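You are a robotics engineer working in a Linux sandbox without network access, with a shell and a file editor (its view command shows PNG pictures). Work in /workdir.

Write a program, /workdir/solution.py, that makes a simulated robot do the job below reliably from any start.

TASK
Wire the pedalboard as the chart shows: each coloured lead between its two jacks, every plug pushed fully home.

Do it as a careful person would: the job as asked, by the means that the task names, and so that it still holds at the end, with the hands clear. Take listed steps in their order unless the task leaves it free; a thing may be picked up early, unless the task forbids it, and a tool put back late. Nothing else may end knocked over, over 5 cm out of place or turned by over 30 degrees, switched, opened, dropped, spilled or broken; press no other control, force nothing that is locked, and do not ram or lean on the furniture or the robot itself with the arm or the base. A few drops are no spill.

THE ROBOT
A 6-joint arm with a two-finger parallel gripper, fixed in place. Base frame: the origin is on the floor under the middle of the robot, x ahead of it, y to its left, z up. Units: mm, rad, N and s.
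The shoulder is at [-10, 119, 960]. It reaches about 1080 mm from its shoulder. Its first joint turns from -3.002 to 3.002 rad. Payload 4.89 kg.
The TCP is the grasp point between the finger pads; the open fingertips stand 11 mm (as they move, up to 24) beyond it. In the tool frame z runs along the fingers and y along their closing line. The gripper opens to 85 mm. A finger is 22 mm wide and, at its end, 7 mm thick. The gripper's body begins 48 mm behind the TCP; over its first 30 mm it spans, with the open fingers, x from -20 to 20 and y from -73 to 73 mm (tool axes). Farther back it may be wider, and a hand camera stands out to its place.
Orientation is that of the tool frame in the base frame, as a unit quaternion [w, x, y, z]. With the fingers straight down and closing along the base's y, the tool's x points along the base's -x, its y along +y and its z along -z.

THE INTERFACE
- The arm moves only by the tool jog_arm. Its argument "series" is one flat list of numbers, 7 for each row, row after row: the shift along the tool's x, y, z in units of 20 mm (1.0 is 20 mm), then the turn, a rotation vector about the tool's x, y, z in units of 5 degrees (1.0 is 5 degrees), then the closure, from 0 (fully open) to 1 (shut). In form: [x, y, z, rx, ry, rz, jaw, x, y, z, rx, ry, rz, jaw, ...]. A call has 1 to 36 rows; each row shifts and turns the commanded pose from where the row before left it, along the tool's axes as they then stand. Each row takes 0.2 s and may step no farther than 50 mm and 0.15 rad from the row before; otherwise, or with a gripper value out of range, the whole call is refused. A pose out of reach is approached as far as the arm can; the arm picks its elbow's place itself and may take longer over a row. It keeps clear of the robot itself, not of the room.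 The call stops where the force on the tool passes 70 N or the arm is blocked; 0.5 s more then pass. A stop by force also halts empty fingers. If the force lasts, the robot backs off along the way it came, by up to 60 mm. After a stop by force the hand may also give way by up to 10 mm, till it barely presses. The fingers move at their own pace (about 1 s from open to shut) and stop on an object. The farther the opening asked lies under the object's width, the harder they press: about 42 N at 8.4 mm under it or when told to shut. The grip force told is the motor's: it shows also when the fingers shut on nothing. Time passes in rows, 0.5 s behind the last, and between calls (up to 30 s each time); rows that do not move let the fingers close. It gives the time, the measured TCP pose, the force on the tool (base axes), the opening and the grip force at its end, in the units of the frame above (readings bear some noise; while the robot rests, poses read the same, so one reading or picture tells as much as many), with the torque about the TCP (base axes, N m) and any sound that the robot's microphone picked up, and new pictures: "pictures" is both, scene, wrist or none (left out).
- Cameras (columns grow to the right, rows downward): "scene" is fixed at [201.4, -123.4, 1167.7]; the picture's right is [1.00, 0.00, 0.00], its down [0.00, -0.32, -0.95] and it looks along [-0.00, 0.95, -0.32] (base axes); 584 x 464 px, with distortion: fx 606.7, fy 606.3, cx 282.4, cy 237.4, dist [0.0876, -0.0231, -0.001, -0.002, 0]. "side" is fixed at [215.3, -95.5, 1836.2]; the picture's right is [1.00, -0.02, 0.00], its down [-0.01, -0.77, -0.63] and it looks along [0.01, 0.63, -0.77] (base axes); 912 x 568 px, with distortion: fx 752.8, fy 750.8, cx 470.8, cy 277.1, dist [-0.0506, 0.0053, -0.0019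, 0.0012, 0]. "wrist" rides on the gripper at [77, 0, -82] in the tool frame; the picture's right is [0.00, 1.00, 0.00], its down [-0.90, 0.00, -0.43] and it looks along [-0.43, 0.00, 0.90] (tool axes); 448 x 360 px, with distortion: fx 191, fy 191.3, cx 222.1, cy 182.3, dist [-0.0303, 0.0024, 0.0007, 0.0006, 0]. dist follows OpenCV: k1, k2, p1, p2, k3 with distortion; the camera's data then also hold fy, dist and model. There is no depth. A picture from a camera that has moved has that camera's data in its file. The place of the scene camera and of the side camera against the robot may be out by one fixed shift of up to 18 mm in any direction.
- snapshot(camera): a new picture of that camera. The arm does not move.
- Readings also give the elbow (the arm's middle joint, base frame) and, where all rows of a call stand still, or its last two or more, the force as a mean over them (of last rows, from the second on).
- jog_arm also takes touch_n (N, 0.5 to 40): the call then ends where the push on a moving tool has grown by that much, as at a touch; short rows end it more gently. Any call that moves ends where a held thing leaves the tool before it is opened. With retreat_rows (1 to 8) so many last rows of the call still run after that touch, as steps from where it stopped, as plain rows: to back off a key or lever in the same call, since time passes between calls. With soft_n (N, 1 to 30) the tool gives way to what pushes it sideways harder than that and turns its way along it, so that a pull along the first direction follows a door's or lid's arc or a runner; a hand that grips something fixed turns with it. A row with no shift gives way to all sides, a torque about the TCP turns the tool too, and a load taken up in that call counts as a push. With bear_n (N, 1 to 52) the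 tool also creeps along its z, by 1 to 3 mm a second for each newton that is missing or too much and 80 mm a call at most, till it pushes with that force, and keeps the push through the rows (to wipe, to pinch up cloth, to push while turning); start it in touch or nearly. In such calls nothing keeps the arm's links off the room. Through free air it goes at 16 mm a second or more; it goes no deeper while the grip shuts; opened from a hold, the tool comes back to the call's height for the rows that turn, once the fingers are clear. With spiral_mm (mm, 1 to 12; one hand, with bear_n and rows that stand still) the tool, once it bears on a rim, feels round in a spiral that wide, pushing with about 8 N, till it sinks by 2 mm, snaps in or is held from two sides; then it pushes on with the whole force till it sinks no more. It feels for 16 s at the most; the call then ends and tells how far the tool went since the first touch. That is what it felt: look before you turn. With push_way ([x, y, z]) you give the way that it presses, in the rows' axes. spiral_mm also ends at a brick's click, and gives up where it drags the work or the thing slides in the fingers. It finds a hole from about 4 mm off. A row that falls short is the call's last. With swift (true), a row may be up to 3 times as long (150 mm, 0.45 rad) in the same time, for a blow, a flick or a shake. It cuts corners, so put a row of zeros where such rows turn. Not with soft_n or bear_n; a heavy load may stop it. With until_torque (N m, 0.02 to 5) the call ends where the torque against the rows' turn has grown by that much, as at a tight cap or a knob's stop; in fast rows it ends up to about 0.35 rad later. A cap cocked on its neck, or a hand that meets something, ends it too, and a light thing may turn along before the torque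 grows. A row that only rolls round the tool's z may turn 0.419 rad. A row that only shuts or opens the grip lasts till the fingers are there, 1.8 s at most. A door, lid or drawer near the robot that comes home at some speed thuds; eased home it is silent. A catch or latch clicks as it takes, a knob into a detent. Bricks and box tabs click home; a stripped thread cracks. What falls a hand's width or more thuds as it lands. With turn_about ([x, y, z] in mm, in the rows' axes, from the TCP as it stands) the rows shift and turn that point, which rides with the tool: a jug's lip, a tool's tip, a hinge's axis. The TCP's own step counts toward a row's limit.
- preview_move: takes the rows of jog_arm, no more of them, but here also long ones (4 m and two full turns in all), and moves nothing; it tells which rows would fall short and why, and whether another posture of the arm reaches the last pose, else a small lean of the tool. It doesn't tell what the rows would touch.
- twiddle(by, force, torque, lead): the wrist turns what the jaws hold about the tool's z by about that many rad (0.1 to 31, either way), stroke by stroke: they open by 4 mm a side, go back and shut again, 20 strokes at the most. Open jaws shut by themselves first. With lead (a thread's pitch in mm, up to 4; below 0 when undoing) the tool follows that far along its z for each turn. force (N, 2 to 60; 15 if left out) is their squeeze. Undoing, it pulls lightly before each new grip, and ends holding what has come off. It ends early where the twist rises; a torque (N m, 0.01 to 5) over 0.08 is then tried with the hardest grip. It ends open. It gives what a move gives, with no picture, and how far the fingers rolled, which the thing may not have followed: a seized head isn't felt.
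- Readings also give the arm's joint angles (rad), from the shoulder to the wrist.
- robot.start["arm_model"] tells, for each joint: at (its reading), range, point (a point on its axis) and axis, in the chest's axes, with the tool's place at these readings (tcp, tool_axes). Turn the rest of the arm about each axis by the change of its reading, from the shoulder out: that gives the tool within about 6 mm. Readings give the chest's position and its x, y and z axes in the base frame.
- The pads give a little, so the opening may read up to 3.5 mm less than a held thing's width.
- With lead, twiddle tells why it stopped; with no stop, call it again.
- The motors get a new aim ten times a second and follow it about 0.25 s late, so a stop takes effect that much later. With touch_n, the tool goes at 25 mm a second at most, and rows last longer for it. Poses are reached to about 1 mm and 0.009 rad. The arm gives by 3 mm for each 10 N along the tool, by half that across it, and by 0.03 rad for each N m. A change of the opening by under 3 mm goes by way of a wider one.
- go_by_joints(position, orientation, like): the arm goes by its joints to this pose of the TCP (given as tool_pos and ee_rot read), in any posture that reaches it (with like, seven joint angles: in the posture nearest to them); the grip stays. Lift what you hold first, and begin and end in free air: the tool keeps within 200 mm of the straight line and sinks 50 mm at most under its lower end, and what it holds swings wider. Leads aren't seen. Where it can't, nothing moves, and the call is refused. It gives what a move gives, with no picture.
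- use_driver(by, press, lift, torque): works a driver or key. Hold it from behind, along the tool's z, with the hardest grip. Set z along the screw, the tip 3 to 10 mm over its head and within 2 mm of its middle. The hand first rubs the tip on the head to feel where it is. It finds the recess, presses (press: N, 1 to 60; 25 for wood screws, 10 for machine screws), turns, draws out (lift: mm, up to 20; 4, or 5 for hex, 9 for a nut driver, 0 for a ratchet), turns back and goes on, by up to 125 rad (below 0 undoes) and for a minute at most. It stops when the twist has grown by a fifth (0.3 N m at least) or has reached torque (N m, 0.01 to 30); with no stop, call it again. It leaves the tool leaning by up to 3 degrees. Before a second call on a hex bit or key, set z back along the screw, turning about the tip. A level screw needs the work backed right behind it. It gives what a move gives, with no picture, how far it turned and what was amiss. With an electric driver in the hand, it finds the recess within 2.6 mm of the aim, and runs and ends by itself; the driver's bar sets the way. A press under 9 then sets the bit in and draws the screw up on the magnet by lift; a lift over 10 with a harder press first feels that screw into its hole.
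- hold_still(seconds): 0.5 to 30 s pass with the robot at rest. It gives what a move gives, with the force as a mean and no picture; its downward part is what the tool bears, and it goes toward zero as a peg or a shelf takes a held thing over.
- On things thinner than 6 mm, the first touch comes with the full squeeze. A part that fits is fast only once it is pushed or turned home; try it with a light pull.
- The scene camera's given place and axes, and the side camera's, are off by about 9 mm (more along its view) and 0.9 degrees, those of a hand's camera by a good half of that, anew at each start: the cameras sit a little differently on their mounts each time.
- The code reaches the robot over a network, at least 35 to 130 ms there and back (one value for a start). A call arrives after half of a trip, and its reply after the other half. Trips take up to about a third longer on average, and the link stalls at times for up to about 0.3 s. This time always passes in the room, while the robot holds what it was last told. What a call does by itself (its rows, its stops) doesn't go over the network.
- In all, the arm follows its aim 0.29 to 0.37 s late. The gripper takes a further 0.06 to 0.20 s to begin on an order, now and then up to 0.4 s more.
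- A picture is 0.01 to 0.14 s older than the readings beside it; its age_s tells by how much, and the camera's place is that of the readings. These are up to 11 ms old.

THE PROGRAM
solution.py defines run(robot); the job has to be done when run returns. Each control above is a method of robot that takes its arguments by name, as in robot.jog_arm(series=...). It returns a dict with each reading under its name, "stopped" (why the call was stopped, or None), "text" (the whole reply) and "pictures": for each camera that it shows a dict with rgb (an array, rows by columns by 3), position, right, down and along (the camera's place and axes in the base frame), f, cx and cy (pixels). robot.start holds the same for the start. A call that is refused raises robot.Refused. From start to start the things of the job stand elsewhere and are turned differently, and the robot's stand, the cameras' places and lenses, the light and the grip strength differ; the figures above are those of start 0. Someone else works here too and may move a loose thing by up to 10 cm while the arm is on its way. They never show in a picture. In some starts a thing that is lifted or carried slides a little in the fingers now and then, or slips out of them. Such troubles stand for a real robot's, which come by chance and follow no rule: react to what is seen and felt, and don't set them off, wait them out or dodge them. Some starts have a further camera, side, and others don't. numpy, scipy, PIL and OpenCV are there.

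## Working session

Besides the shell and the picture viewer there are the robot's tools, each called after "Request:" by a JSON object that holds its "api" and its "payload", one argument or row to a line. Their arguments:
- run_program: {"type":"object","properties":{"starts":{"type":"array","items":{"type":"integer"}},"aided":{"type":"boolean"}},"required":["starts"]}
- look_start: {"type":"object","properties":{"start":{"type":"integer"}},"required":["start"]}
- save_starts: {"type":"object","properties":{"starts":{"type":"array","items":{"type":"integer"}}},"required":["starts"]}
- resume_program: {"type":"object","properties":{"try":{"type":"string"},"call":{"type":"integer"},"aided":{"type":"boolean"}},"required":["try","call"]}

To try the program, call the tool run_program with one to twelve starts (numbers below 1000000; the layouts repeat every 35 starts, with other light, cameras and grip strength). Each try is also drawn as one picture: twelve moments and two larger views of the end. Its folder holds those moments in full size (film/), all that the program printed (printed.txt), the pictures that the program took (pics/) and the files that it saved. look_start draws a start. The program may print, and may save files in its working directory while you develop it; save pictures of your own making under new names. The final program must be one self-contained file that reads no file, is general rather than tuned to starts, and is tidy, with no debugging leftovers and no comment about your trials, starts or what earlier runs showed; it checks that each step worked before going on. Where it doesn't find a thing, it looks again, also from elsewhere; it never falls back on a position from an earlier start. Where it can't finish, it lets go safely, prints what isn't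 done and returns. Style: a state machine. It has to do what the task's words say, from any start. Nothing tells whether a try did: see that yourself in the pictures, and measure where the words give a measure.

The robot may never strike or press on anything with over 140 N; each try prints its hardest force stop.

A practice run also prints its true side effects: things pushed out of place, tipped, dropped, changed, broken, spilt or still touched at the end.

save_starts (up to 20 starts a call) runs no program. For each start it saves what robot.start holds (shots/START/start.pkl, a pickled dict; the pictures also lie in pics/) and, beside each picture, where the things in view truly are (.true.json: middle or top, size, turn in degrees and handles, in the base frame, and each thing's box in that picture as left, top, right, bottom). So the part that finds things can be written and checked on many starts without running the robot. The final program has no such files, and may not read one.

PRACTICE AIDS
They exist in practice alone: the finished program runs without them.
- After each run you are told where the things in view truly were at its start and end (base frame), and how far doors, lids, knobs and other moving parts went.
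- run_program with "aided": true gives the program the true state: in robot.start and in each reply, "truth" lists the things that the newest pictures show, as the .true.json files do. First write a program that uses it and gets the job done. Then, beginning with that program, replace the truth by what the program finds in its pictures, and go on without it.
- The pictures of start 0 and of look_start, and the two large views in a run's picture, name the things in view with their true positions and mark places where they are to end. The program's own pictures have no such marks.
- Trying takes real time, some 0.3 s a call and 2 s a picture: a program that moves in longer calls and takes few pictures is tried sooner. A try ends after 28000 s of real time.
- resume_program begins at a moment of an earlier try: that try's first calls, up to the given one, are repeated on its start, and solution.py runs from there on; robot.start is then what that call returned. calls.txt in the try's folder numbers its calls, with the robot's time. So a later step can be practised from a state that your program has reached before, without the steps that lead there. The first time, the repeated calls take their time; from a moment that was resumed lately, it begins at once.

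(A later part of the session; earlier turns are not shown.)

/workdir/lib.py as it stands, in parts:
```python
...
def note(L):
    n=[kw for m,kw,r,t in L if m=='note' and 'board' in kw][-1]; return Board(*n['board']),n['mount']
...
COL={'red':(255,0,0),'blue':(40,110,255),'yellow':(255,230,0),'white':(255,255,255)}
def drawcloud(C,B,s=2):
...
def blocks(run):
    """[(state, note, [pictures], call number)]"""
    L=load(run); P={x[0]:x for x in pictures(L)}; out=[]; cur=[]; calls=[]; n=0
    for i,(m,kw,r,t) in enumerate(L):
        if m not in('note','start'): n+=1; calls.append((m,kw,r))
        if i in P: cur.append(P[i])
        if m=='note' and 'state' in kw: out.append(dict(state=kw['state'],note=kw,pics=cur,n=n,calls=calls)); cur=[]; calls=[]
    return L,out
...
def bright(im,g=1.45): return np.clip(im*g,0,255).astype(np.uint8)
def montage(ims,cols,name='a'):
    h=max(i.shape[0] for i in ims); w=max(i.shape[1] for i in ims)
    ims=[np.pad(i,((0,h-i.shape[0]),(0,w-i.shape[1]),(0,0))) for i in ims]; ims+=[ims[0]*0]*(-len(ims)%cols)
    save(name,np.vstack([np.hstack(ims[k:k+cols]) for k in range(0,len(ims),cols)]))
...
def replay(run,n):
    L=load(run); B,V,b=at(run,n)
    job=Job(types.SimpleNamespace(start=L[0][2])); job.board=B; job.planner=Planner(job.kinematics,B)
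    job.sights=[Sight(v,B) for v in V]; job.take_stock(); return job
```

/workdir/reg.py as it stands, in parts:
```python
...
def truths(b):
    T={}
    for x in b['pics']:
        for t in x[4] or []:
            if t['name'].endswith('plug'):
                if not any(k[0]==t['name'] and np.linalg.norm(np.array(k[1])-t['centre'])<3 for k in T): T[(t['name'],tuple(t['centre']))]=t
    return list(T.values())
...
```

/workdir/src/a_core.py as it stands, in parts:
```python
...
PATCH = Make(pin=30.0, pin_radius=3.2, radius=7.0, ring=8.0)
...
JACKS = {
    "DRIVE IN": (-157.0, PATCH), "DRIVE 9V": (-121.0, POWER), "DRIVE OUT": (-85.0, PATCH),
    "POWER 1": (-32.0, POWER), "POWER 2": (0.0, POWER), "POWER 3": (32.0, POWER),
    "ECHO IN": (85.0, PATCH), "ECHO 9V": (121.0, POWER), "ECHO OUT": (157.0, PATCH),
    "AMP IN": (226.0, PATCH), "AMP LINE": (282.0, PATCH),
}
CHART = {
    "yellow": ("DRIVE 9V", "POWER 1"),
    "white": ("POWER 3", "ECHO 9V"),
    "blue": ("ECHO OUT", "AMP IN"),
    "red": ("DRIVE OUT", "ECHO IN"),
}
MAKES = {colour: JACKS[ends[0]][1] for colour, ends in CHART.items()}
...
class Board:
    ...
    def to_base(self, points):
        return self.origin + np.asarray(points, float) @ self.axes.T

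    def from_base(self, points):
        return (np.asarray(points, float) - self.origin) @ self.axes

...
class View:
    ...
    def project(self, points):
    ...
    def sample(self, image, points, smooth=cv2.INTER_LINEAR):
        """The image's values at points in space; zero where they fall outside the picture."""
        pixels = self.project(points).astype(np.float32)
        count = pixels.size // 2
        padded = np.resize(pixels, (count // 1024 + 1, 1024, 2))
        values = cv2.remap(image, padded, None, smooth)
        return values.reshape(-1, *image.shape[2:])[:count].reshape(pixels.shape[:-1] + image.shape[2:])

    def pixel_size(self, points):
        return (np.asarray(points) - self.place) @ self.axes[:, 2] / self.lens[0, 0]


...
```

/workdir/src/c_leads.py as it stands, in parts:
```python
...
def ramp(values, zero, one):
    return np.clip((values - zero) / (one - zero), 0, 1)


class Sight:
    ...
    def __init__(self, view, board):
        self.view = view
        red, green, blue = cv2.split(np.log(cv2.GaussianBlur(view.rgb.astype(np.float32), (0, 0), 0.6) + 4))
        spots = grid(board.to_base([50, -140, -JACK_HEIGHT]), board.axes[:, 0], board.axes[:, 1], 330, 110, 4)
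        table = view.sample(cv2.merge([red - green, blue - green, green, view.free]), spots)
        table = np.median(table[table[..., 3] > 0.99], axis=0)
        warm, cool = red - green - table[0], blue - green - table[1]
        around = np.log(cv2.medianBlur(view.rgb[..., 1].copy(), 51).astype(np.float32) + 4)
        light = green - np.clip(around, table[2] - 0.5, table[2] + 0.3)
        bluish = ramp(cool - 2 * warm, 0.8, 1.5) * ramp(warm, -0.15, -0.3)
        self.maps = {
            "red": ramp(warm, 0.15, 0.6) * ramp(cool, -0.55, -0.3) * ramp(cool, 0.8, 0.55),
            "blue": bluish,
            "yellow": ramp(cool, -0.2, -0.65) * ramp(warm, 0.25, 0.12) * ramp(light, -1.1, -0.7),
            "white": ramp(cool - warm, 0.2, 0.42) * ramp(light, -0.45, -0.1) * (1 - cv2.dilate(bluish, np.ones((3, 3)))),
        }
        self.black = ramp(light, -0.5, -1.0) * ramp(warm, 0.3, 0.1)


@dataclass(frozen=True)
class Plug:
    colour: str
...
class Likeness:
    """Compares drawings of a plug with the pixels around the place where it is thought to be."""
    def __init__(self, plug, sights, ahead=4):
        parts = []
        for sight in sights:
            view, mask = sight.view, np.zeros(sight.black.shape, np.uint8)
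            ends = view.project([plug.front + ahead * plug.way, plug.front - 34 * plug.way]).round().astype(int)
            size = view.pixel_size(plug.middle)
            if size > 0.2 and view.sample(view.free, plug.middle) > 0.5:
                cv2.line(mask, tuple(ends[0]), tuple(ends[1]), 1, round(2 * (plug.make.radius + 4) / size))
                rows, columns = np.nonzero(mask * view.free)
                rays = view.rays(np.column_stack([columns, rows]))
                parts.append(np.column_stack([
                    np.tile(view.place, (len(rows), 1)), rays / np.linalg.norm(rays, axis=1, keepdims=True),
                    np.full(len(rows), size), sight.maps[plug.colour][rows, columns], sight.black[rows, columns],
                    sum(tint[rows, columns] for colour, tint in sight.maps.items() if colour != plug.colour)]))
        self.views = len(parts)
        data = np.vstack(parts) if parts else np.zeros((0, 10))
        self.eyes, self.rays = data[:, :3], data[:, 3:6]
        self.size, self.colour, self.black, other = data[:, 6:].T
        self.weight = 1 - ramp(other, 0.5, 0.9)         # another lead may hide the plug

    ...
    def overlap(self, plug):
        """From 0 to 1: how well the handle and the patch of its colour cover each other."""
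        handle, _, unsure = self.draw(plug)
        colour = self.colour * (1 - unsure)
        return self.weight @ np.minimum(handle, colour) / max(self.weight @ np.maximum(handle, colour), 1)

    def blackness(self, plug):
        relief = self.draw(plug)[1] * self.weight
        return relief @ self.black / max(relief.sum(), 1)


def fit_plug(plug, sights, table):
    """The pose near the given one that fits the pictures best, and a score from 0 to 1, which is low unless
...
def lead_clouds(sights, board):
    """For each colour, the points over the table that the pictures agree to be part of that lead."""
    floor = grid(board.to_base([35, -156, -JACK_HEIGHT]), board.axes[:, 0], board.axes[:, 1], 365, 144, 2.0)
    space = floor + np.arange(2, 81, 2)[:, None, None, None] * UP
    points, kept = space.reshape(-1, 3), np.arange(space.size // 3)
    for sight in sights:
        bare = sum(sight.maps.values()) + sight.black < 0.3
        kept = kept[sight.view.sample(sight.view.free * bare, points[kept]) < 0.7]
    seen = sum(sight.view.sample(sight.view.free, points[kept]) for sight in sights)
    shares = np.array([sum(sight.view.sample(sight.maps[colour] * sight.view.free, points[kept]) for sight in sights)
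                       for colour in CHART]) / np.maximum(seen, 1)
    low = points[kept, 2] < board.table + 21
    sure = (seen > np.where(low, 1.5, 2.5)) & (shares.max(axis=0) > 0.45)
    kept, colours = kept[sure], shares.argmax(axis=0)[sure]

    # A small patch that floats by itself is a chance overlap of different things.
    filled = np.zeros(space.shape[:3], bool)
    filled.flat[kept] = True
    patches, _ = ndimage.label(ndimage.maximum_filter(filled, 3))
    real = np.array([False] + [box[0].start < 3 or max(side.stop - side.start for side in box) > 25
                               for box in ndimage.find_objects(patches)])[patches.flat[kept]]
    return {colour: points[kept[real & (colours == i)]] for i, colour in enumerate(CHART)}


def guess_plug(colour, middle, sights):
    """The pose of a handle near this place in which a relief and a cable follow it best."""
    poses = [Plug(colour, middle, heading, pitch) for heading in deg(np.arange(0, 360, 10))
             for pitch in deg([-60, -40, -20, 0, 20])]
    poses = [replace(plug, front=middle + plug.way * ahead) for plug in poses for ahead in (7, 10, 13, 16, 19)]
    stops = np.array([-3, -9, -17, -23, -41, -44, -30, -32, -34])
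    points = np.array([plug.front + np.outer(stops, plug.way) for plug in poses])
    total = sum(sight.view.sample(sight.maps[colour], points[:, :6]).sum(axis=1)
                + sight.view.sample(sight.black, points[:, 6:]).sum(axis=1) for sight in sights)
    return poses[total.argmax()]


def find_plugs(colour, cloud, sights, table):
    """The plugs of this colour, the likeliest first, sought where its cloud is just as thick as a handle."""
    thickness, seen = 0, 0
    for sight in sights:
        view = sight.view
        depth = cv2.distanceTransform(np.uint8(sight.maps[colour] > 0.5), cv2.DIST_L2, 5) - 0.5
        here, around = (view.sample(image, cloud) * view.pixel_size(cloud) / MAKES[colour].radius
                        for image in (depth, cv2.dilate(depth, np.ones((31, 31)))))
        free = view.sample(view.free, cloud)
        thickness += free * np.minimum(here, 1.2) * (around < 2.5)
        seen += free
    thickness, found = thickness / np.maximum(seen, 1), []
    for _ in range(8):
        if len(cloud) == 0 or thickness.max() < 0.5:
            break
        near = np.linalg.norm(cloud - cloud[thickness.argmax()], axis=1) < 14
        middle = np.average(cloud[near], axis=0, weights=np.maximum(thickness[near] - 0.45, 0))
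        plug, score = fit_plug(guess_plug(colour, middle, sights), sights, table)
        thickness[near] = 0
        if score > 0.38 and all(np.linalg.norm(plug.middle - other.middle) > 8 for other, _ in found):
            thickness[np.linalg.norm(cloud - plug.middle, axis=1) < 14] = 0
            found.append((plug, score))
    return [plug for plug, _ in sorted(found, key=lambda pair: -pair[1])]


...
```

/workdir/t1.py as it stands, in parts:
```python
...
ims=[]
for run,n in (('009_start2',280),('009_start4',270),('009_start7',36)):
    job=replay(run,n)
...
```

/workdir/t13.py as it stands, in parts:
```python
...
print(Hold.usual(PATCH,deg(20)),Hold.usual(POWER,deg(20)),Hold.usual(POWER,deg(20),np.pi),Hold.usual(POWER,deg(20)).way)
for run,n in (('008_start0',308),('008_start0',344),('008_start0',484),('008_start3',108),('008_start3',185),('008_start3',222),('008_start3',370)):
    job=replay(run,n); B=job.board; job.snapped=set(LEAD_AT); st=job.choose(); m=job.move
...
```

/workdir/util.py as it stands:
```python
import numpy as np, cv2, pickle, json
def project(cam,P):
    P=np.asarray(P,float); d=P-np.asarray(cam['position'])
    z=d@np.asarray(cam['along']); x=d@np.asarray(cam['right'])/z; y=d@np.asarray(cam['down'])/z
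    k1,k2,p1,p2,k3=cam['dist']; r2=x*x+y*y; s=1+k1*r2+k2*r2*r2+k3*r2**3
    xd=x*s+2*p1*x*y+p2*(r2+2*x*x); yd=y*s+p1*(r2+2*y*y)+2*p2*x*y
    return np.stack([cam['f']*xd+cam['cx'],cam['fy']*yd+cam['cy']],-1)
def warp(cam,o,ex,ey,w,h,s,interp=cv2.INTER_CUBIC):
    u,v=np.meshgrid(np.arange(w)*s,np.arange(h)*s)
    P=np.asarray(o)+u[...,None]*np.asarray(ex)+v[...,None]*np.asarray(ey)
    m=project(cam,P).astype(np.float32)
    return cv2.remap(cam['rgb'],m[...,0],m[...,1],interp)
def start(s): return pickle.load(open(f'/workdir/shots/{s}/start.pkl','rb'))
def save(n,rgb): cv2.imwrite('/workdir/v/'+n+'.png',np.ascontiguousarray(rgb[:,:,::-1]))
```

```bash
cd /workdir && cat > t2.py <<'E'
from lib import *
ims=[]
for run,n,c,xy in (('009_start7',484,'red',(-90,-117)),('008_start3',70,'white',(-14,-112))):
    job=replay(run,n); B=job.board; P=B.to_base([*xy,-36])
    k=0
    for s in job.sights:
        u=s.view.project(P).round().astype(int)
        if s.view.sample(s.view.free,P)>0.5 and 20<u[0]<428 and 20<u[1]<340 and k<5:
            pad=lambda a:np.pad(a,((50,50),(50,50))+((0,0),)*(a.ndim-2))[u[1]:u[1]+100,u[0]:u[0]+100]
            a=bright(pad(s.view.rgb)); b=np.dstack([pad(s.maps[c]),pad(s.black),pad(s.maps['yellow'])])*255
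            ims.append(cv2.resize(np.vstack([a,b.astype(np.uint8)]),None,fx=2.5,fy=2.5,interpolation=cv2.INTER_NEAREST)); k+=1
    ims+=[ims[0]*0]*(5-k)
    cloud=job.clouds[c]; near=np.linalg.norm(cloud-P,axis=1)<14; print(near.sum())
    g=guess_plug(c,cloud[near].mean(0),job.sights); p,sc=fit_plug(g,job.sights,B.table); lk=Likeness(p,job.sights)
    print(B.from_base(g.middle),np.degrees(g.heading-B.heading),B.from_base(p.middle),np.degrees(p.heading-B.heading),sc,lk.overlap(p),lk.blackness(p))
montage(ims,5)
E
python t2.py
```

```text
180
[ -83.05 -119.74  -35.3 ] 69.948702899203 [ -80.73 -120.59  -35.  ] 66.28963699593564 0.46537589890004216 0.645679689817755 0.46563961533707143
135
[  -7.98 -113.1   -36.  ] 49.99393251692855 [  -0.78 -108.55  -36.5 ] 21.035070360962102 0.3389912299108316 0.5517079478366581 0.6919614004188227
```

View /workdir/v/a.png

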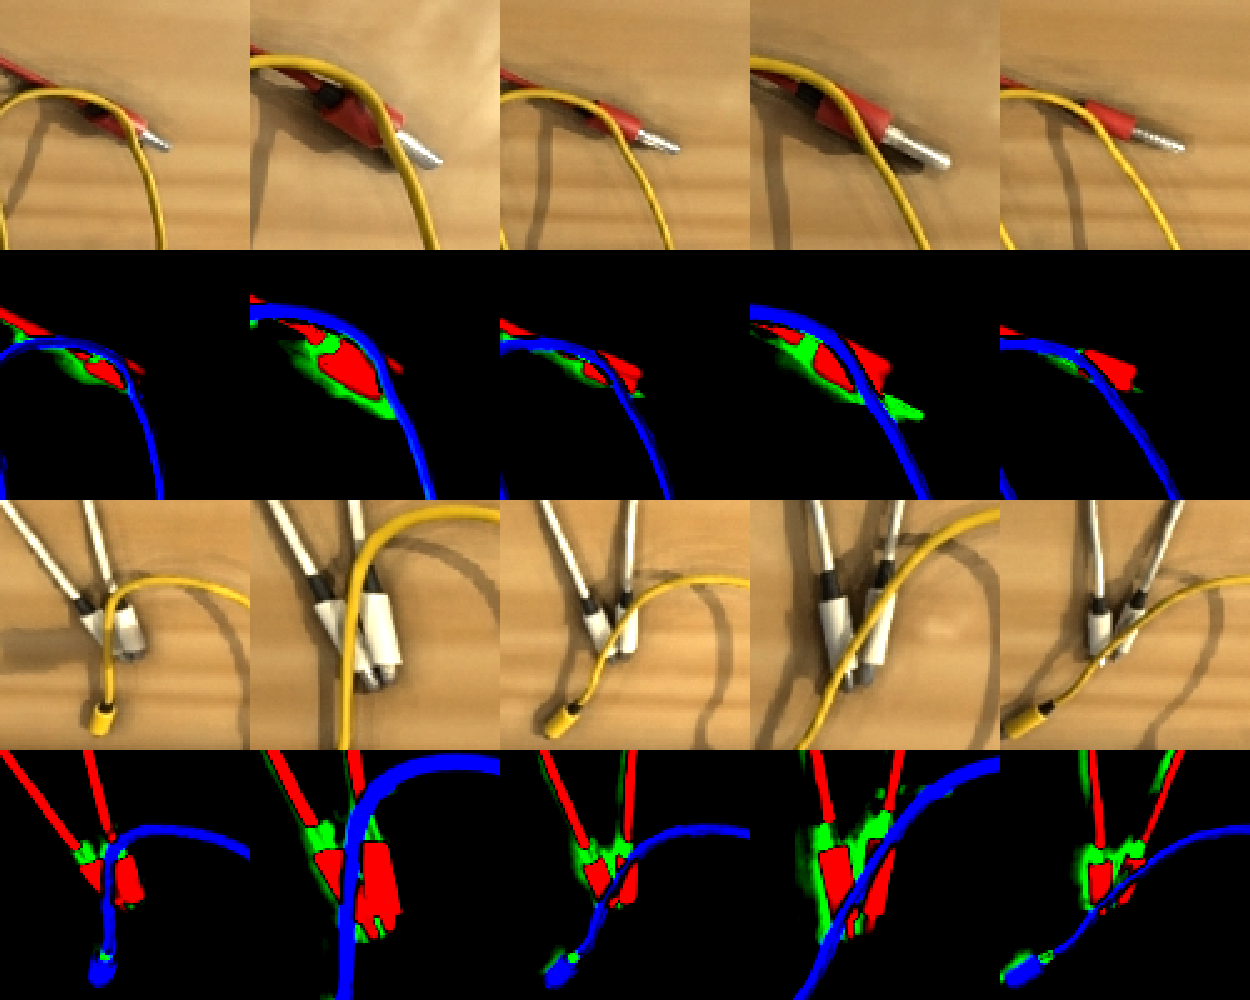

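```bash
cd /workdir && python - <<'E'
p='src/c_leads.py'; s=open(p).read()
s=s.replace('''        view = sight.view
        depth = cv2.distanceTransform(np.uint8(sight.maps[colour] > 0.5), cv2.DIST_L2, 5) - 0.5
''','''        view, own = sight.view, np.uint8(sight.maps[colour] > 0.5)
        hidden = cv2.dilate(np.uint8(sight.others(colour) > 0.5), np.ones((5, 5)))
        bridged = own | (hidden & cv2.morphologyEx(own, cv2.MORPH_CLOSE, np.ones((11, 11))))
        depth = cv2.distanceTransform(bridged, cv2.DIST_L2, 5) - 0.5
''')
s=s.replace('''        self.black = ramp(light, -0.5, -1.0) * ramp(warm, 0.3, 0.1)
''','''        self.black = ramp(light, -0.5, -1.0) * ramp(warm, 0.3, 0.1)

    def others(self, colour):
        return sum(tint for name, tint in self.maps.items() if name != colour)
''')
s=s.replace('''                    sum(tint[rows, columns] for colour, tint in sight.maps.items() if colour != plug.colour)]))''','''                    sight.others(plug.colour)[rows, columns]]))''')
s=s.replace("if score > 0.38 and","if score > 0.3 and")
s=s.replace("if len(cloud) == 0 or thickness.max() < 0.5:","if len(cloud) == 0 or thickness.max() < 0.45:").replace("thickness[near] - 0.45, 0","thickness[near] - 0.4, 0")
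open(p,'w').write(s)
E
OMP_NUM_THREADS=1 OPENBLAS_NUM_THREADS=1 python reg.py 008_start3 009_start7 009_start16; ./tr.sh 008_start0; ls runs/008_start0 runs/008_start0/film
```

```text
008_start3 scans 11 cpu/scan 4.0 mean [ 0.42 -0.37  0.17  0.79] sd [0.26 0.74 0.24 1.41]
  [222] gap DRIVE 9V -1.7 true 0.8
  [258] gap DRIVE 9V -1.3 true 0.8
  [294] gap DRIVE 9V -1.5 true 0.8
  [331] gap DRIVE 9V -1.5 true 0.8
  [370] gap DRIVE 9V -1.6 true 0.8
009_start16 scans 13 cpu/scan 5.0 mean [-0.15 -0.3   0.08  0.03] sd [0.28 0.42 0.3  0.8 ]
009_start7 scans 15 cpu/scan 4.4 mean [ 0.3   0.01 -0.13  0.55] sd [0.26 0.39 0.27 0.54]
  [36] MISS yellow [ -37. -141.  -37.] yaw 29; FALSE yellow [-261.  -31.    7.]
  [142] MISS yellow [ -93. -111.  -37.] yaw 18; FALSE yellow [-262.  -30.    7.]
== 008_start0
runs/008_start0:
calls.txt
film
film.png
log.pkl
pics
printed.txt
solution.py
trace.txt

runs/008_start0/film:
00_0s.png
01_23s.png
02_67s.png
03_91s.png
04_129s.png
05_162s.png
06_230s.png
07_288s.png
08_405s.png
09_506s.png
10_665s.png
11_701s.pngTraceback (most recent call last):
  File "<stdin>", line 20, in <module>
TypeError: 'NoneType' object is not subscriptable
```

```bash
cd /workdir && cat > t2.py <<'E'
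from lib import *
import sys
ims=[]
for run,n,c,xy in eval(sys.argv[1]):
    job=replay(run,n); B=job.board; P=B.to_base([*xy[:2],xy[2] if len(xy)>2 else -36])
    k=0
    for s in job.sights:
        u=s.view.project(P).round().astype(int)
        if s.view.sample(s.view.free,P)>0.5 and 20<u[0]<428 and 20<u[1]<340 and k<6:
            pad=lambda a:np.pad(a,((50,50),(50,50))+((0,0),)*(a.ndim-2))[u[1]:u[1]+100,u[0]:u[0]+100]
            a=bright(pad(s.view.rgb)); b=np.dstack([pad(s.maps[c]),pad(s.black),pad(np.minimum(s.others(c),1))])*255
            ims.append(cv2.resize(np.vstack([a,b.astype(np.uint8)]),None,fx=2,fy=2,interpolation=cv2.INTER_NEAREST)); k+=1
    ims+=[ims[0]*0]*(6-k)
    cloud=job.clouds[c]; near=np.linalg.norm(cloud-P,axis=1)<14; print(near.sum())
    g=guess_plug(c,cloud[near].mean(0),job.sights); p,sc=fit_plug(g,job.sights,B.table); lk=Likeness(p,job.sights)
    print(B.from_base(g.middle),np.degrees(g.heading-B.heading),B.from_base(p.middle),np.degrees(p.heading-B.heading),sc,lk.overlap(p),lk.blackness(p))
montage(ims,6)
E
python t2.py "[('009_start7',36,'yellow',(-37,-141)),('009_start7',36,'yellow',(-261,-31,7))]"
```

```text
260
[ -34.72 -140.07  -36.43] 29.948702899203 [ -37.   -140.17  -36.5 ] 30.036934850158467 0.7377056839214942 0.7375037252862534 0.7920866919843247
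538
[-264.14  -25.86    3.44] 239.948702899203 [-259.52  -30.56    8.78] 252.6009563562391 0.40439470726015325 0.3937630840538073 0.4220046561256077
```

View /workdir/v/a.png

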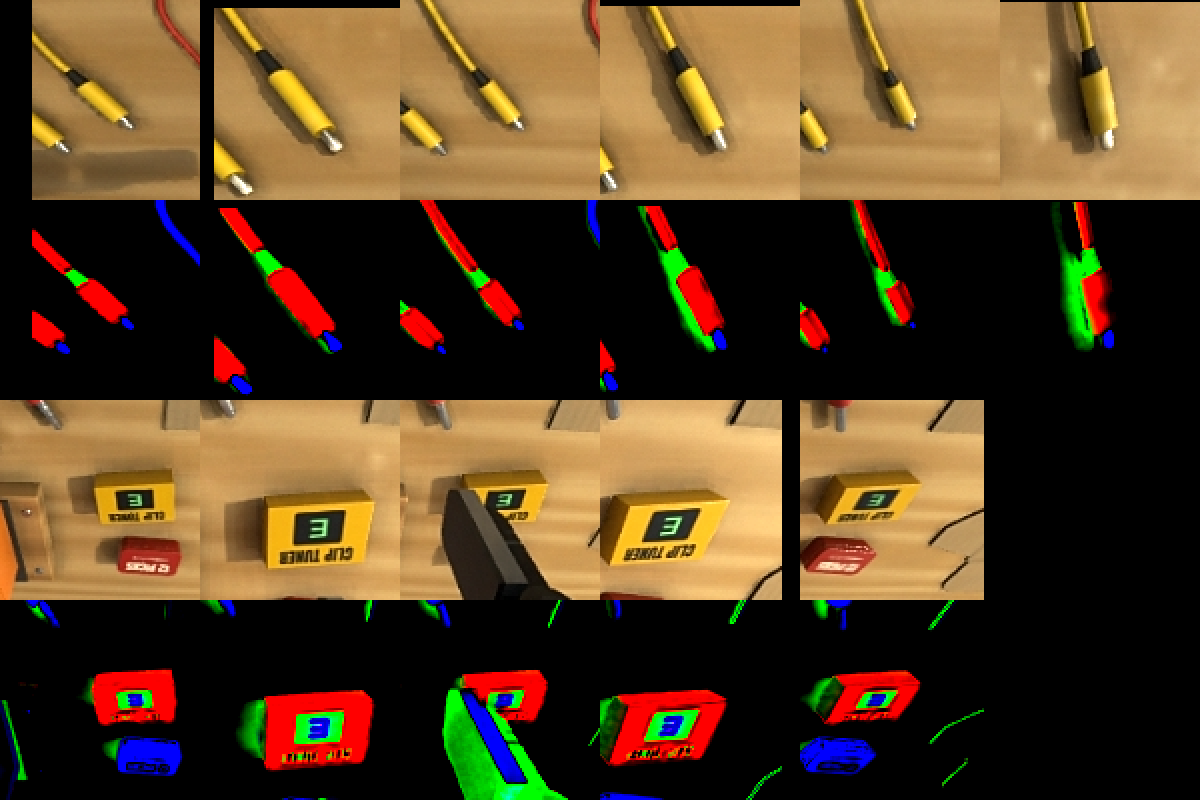

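```bash
cd /workdir && python - <<'E'
p='src/c_leads.py'; s=open(p).read()
old=s[s.index("    return {colour: points[kept[real"):s.index("def guess_plug")]
s=s.replace(old,'''    bulky = ndimage.maximum_filter(ndimage.minimum_filter(filled, (5, 9, 13), mode="nearest"), 35).flat[kept]
    clouds = {colour: points[kept[real & ~bulky & (colours == i)]] for i, colour in enumerate(CHART)}
    return {**clouds, "other things": points[kept[bulky]]}


''')
old=s[s.index("        here, around = ("):s.index("        seen += free\n    thickness, found")]
s=s.replace(old,'''        free = view.sample(view.free, cloud)
        thickness += free * np.minimum(view.sample(depth, cloud) * view.pixel_size(cloud) / MAKES[colour].radius, 1.2)
''')
s=s.replace("for _ in range(8):\n        if len(cloud) == 0","for _ in range(12):\n        if len(cloud) == 0")
open(p,'w').write(s)
E
cat > t1.py <<'E'
from lib import *
import sys
COL['other things']=(200,0,200)
ims=[]
for run,n in eval(sys.argv[1]):
    job=replay(run,n)
    print(run,{c:len(p) for c,p in job.clouds.items()},{c:[job.board.from_base(p.middle).round() for p in job.loose[c]] for c in job.loose})
    ims.append(drawcloud(job.clouds,job.board,1))
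montage(ims,2)
E
python t1.py "[('009_start2',36),('009_start4',36),('009_start7',36),('008_start3',70),('009_start16',36),('009_start7',484)]"
```

```text
009_start2 {'yellow': 5234, 'white': 2461, 'blue': 2454, 'red': 2184, 'other things': 0} {'yellow': [array([-40., -82., -36.]), array([ 20., -80., -36.])], 'white': [array([  79., -143.,  -36.]), array([ 133., -116.,  -36.])], 'blue': [array([ 214., -162.,  -35.]), array([ 266., -132.,  -35.])], 'red': [array([-164.,  -73.,  -35.]), array([-105.,  -68.,  -35.])]}
009_start4 {'yellow': 4875, 'white': 1443, 'blue': 2328, 'red': 2175, 'other things': 0} {'yellow': [array([-37., -84., -36.]), array([ 23., -86., -36.])], 'white': [array([111., -53., -36.]), array([171., -54., -36.])], 'blue': [array([203., -59., -35.]), array([263., -58., -35.])], 'red': [array([-175., -104.,  -35.]), array([-118.,  -89.,  -35.])]}
009_start7 {'yellow': 4683, 'white': 1604, 'blue': 2179, 'red': 2096, 'other things': 0} {'yellow': [array([ -37., -140.,  -36.]), array([  19., -122.,  -36.])], 'white': [array([113., -64., -36.]), array([140., -85., -36.])], 'blue': [array([ 212., -124.,  -35.]), array([ 268., -147.,  -35.])], 'red': [array([-209., -100.,  -35.]), array([-155.,  -73.,  -35.])]}
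008_start3 {'yellow': 6025, 'white': 1180, 'blue': 3096, 'red': 2621, 'other things': 0} {'yellow': [array([ 34., -44., -35.])], 'white': [array([ -14., -111.,  -36.]), array([  -1., -109.,  -36.])], 'blue': [array([ 229., -120.,  -35.]), array([ 287., -106.,  -35.])], 'red': [array([-202.,  -90.,  -35.]), array([-145., -108.,  -35.])]}
009_start16 {'yellow': 4890, 'white': 1371, 'blue': 3332, 'red': 2083, 'other things': 0} {'yellow': [array([-53., -73., -36.]), array([   5., -101.,  -36.])], 'white': [array([ 75., -79., -36.]), array([ 129., -107.,  -36.])], 'blue': [array([ 204., -107.,  -35.]), array([ 255., -139.,  -35.])], 'red': [array([-152., -113.,  -35.]), array([-101.,  -81.,  -35.])]}
009_start7 {'yellow': 3924, 'white': 715, 'blue': 1546, 'red': 1424, 'other things': 0} {'yellow': [], 'white': [], 'blue': [], 'red': [array([ -81., -121.,  -35.])]}
```

View /workdir/v/a.png

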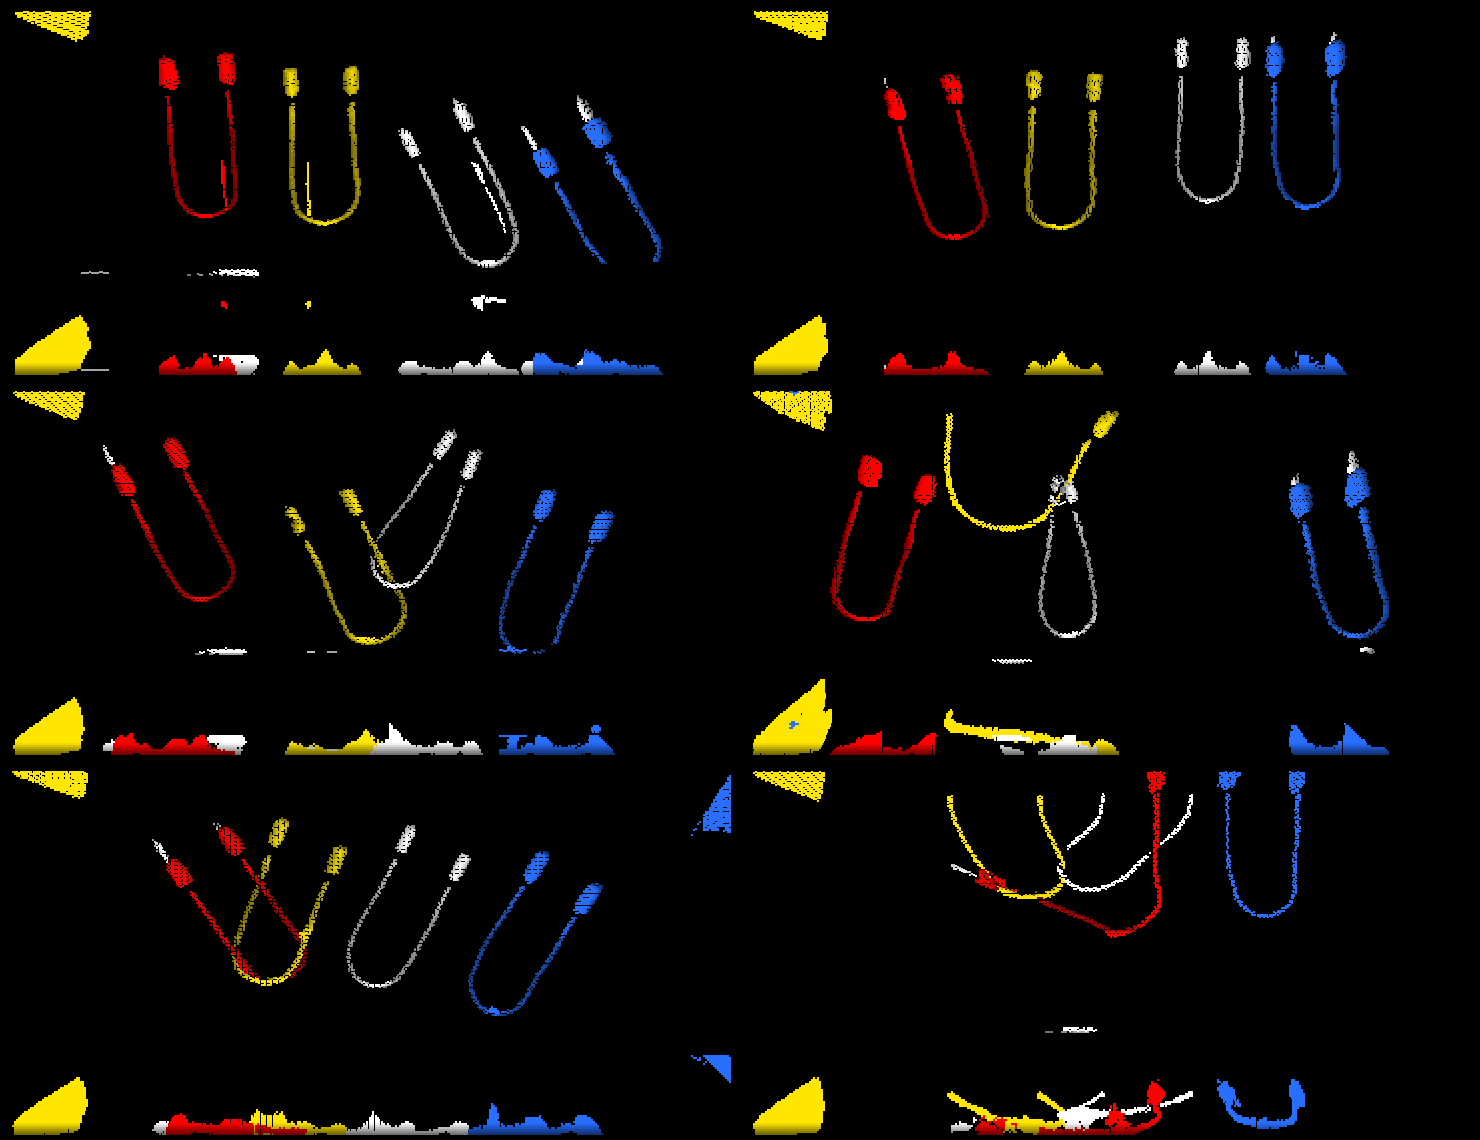

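```bash
cd /workdir && python - <<'E'
p='src/c_leads.py'; s=open(p).read()
s=s.replace('''    bulky = ndimage.maximum_filter(ndimage.minimum_filter(filled, (5, 9, 13), mode="nearest"), 35).flat[kept]
''','''    bulky = ndimage.maximum_filter(ndimage.uniform_filter(np.float32(filled), (11, 11, 19)) > 0.7, 41).flat[kept]
''')
open(p,'w').write(s)
E
python t1.py "[('009_start2',36),('008_start3',70),('009_start16',36)]" | cut -c1-130
cat > t3.py <<'E'
from lib import *
from reg import truths
import re,sys
for run in sorted(r for r in os.listdir('runs') if any(r.startswith(a) for a in sys.argv[1:])):
    L,Bk=blocks(run); B,m=note(L); S={}
    for b in Bk:
        if b['state']!='scan': continue
        G=dict(re.findall(r'(\w\w)=(\S+)',b['note']['text']))
        for t in truths(b):
            c=t['name'].split()[0]; q=B.from_base(t['centre'])
            for j in CHART[c]:
                if abs(q[0]-JACKS[j][0])<4 and abs(q[2])<4 and q[1]>-35:
                    S.setdefault(j,[]).append((G.get(j[0]+j.split()[1][0]),round(-q[1]-(3 if MAKES[c] is PATCH else 13),1)))
    print(run)
    for j,v in S.items(): print('  ',j,' '.join(f'{a}/{b}' for a,b in v))
E
python t3.py 008 009
```

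```text
009_start2 {'yellow': 1737, 'white': 2461, 'blue': 2454, 'red': 2184, 'other things': 3497} {'yellow': [array([-40., -82., -36.]),
008_start3 {'yellow': 1397, 'white': 1180, 'blue': 3084, 'red': 2621, 'other things': 4640} {'yellow': [array([ 34., -44., -35.])]
009_start16 {'yellow': 1798, 'white': 1371, 'blue': 3332, 'red': 2083, 'other things': 3106} {'yellow': [array([-53., -73., -36.])
008_start0
   DRIVE 9V None/0.6 None/0.6 None/0.6 None/0.6 None/0.6 None/0.6 None/0.6 None/0.6 None/0.6 None/0.6 None/0.6 None/0.6 None/0.6 None/0.6
   POWER 1 None/0.5 None/0.5 None/0.5 None/0.5 None/0.5 None/0.5 None/0.5 None/0.5 None/0.5 None/0.5 None/0.5 None/0.5 None/0.5
   POWER 3 None/0.4 None/0.4 None/0.4 None/0.4 None/0.4 None/0.4 None/0.4 None/0.4 None/0.4 None/0.4 None/0.4 None/0.4
   ECHO 9V None/0.3 None/0.3 None/0.3 None/0.3 None/0.3 None/0.3 None/0.3 None/0.3 None/0.3 None/0.3 None/0.3
   ECHO OUT None/-0.3 None/-0.3 None/-0.3 None/-0.3 None/-0.3 None/-0.3 None/-0.3 None/-0.3 None/-0.3 None/-0.3
   AMP IN None/-0.4 None/-0.4 None/-0.4 None/-0.4 None/-0.4 None/-0.4 None/-0.4 None/-0.4 None/-0.4
   DRIVE OUT None/-0.1 None/-0.1 None/-0.1 None/-0.1 None/-0.1 None/-0.1 None/-0.1 None/-0.1
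   ECHO IN None/-0.2
008_start3
   DRIVE 9V None/-0.2 None/-0.2 None/-0.2 None/-0.2 None/-0.2 None/0.8 None/0.8 None/0.8 None/0.8 None/0.8
   POWER 1 None/-0.2 None/-0.2 None/-0.2 None/-0.2 None/-0.2 None/-0.2 None/-0.2 None/-0.2 None/-0.2
   ECHO 9V None/-0.2 None/-0.2 None/-0.2 None/-0.2 None/-0.2 None/-0.2
   POWER 3 None/3.8 None/3.8 None/3.8 None/3.8 None/4.8
   ECHO OUT None/-0.2 None/-0.2 None/-0.2 None/-0.2
   AMP IN None/-0.2 None/-0.2 None/-0.2
   ECHO IN None/-0.2 None/-0.2
   DRIVE OUT None/-0.2
009_start16
   DRIVE 9V -1.1/-0.2 -0.9/-0.2 -1.2/-0.2 -1.2/-0.2 -1.0/-0.2 -1.1/-0.2 -1.2/-0.2 -0.9/-0.2
   POWER 1 -0.7/-0.2 -1.0/-0.2 -0.8/-0.2 -0.7/-0.2 -0.8/-0.2 -0.8/-0.2 -1.0/-0.2 -0.8/-0.2 -0.4/-0.2
   POWER 3 -0.6/-0.2 -0.6/-0.2 -0.6/-0.2 -0.5/-0.2 -0.7/-0.2 -0.8/-0.2 -0.6/-0.2 -0.7/-0.2
   ECHO 9V -0.4/-0.2 -0.3/-0.2 -0.3/-0.2 -0.4/-0.2 -0.3/-0.2 -0.3/-0.2 -0.4/-0.2
   ECHO OUT -1.5/-0.9 -1.3/-0.9 -1.6/-0.9 -1.3/-0.9 -1.2/-0.9 -1.3/-0.9
   AMP IN -1.6/-0.9 -1.6/-0.9 -1.8/-0.9 -1.6/-0.9 -1.9/-0.9
   ECHO IN -0.5/-0.1 -0.5/-0.1 -0.4/-0.1 -0.4/-0.1
   DRIVE OUT -0.5/-0.8 -0.9/-0.8 -0.2/-0.8
009_start2
   DRIVE 9V -0.7/-0.5 -0.5/-0.5 -1.3/-0.5 -0.6/-0.5 -0.7/-0.5 -0.3/-0.5
   POWER 1 0.1/-0.6 -0.1/-0.6 0.1/-0.6 -0.2/-0.6 0.1/-0.6
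   POWER 3 -0.2/-0.6 -0.1/-0.6 -0.4/-0.6 -0.1/-0.6
   ECHO 9V -0.1/-0.6 -0.3/-0.6 0.0/-0.6
009_start4
   DRIVE 9V -0.9/-0.1 -0.8/-0.1 -0.7/-0.1 -1.2/-0.1 -0.9/-0.1 -0.5/-0.1
   POWER 1 -0.4/-0.2 -0.3/-0.2 -0.1/-0.2 -0.5/-0.2 -0.2/-0.2
   POWER 3 -0.3/-0.2 -0.4/0.5 -0.5/0.5 0.0/0.5
   ECHO 9V -0.8/-0.2 -0.7/-0.2 -0.2/-0.2
009_start7
   DRIVE 9V -0.7/-0.4 -0.8/-0.4 -0.9/-0.4 -0.7/-0.4 -0.8/-0.4 -0.7/-0.4 -0.7/-0.4 -0.6/-0.4 -0.6/-0.4 -0.7/-0.4 -0.6/-0.4
   POWER 1 -0.3/-0.3 -0.3/-0.3 -0.4/-0.3 -0.5/-0.3 -0.4/-0.3 -0.6/-0.3 -0.6/-0.3 -0.4/-0.3 -0.5/-0.3 -0.6/-0.3
   POWER 3 -0.2/-0.3 -0.3/-0.3 -0.3/-0.3 -0.3/-0.3 -0.4/-0.3 -0.2/-0.3 -0.4/-0.3 -0.4/-0.3 -0.1/-0.3
   ECHO 9V -0.5/-0.2 -0.4/-0.2 -0.4/-0.2 -0.5/-0.2 -0.2/-0.2 -0.4/-0.2 -0.4/-0.2 -0.4/-0.2
   ECHO OUT -1.3/-0.1 -1.2/-0.1 -1.0/-0.1 -1.2/-0.1 -1.0/-0.1 -1.2/-0.1
   AMP IN -1.7/-0.1 -1.7/-0.1 -1.2/-0.1 -1.8/-0.1
   ECHO IN -0.2/-0.2 -0.4/-0.2 -0.1/-0.2
```

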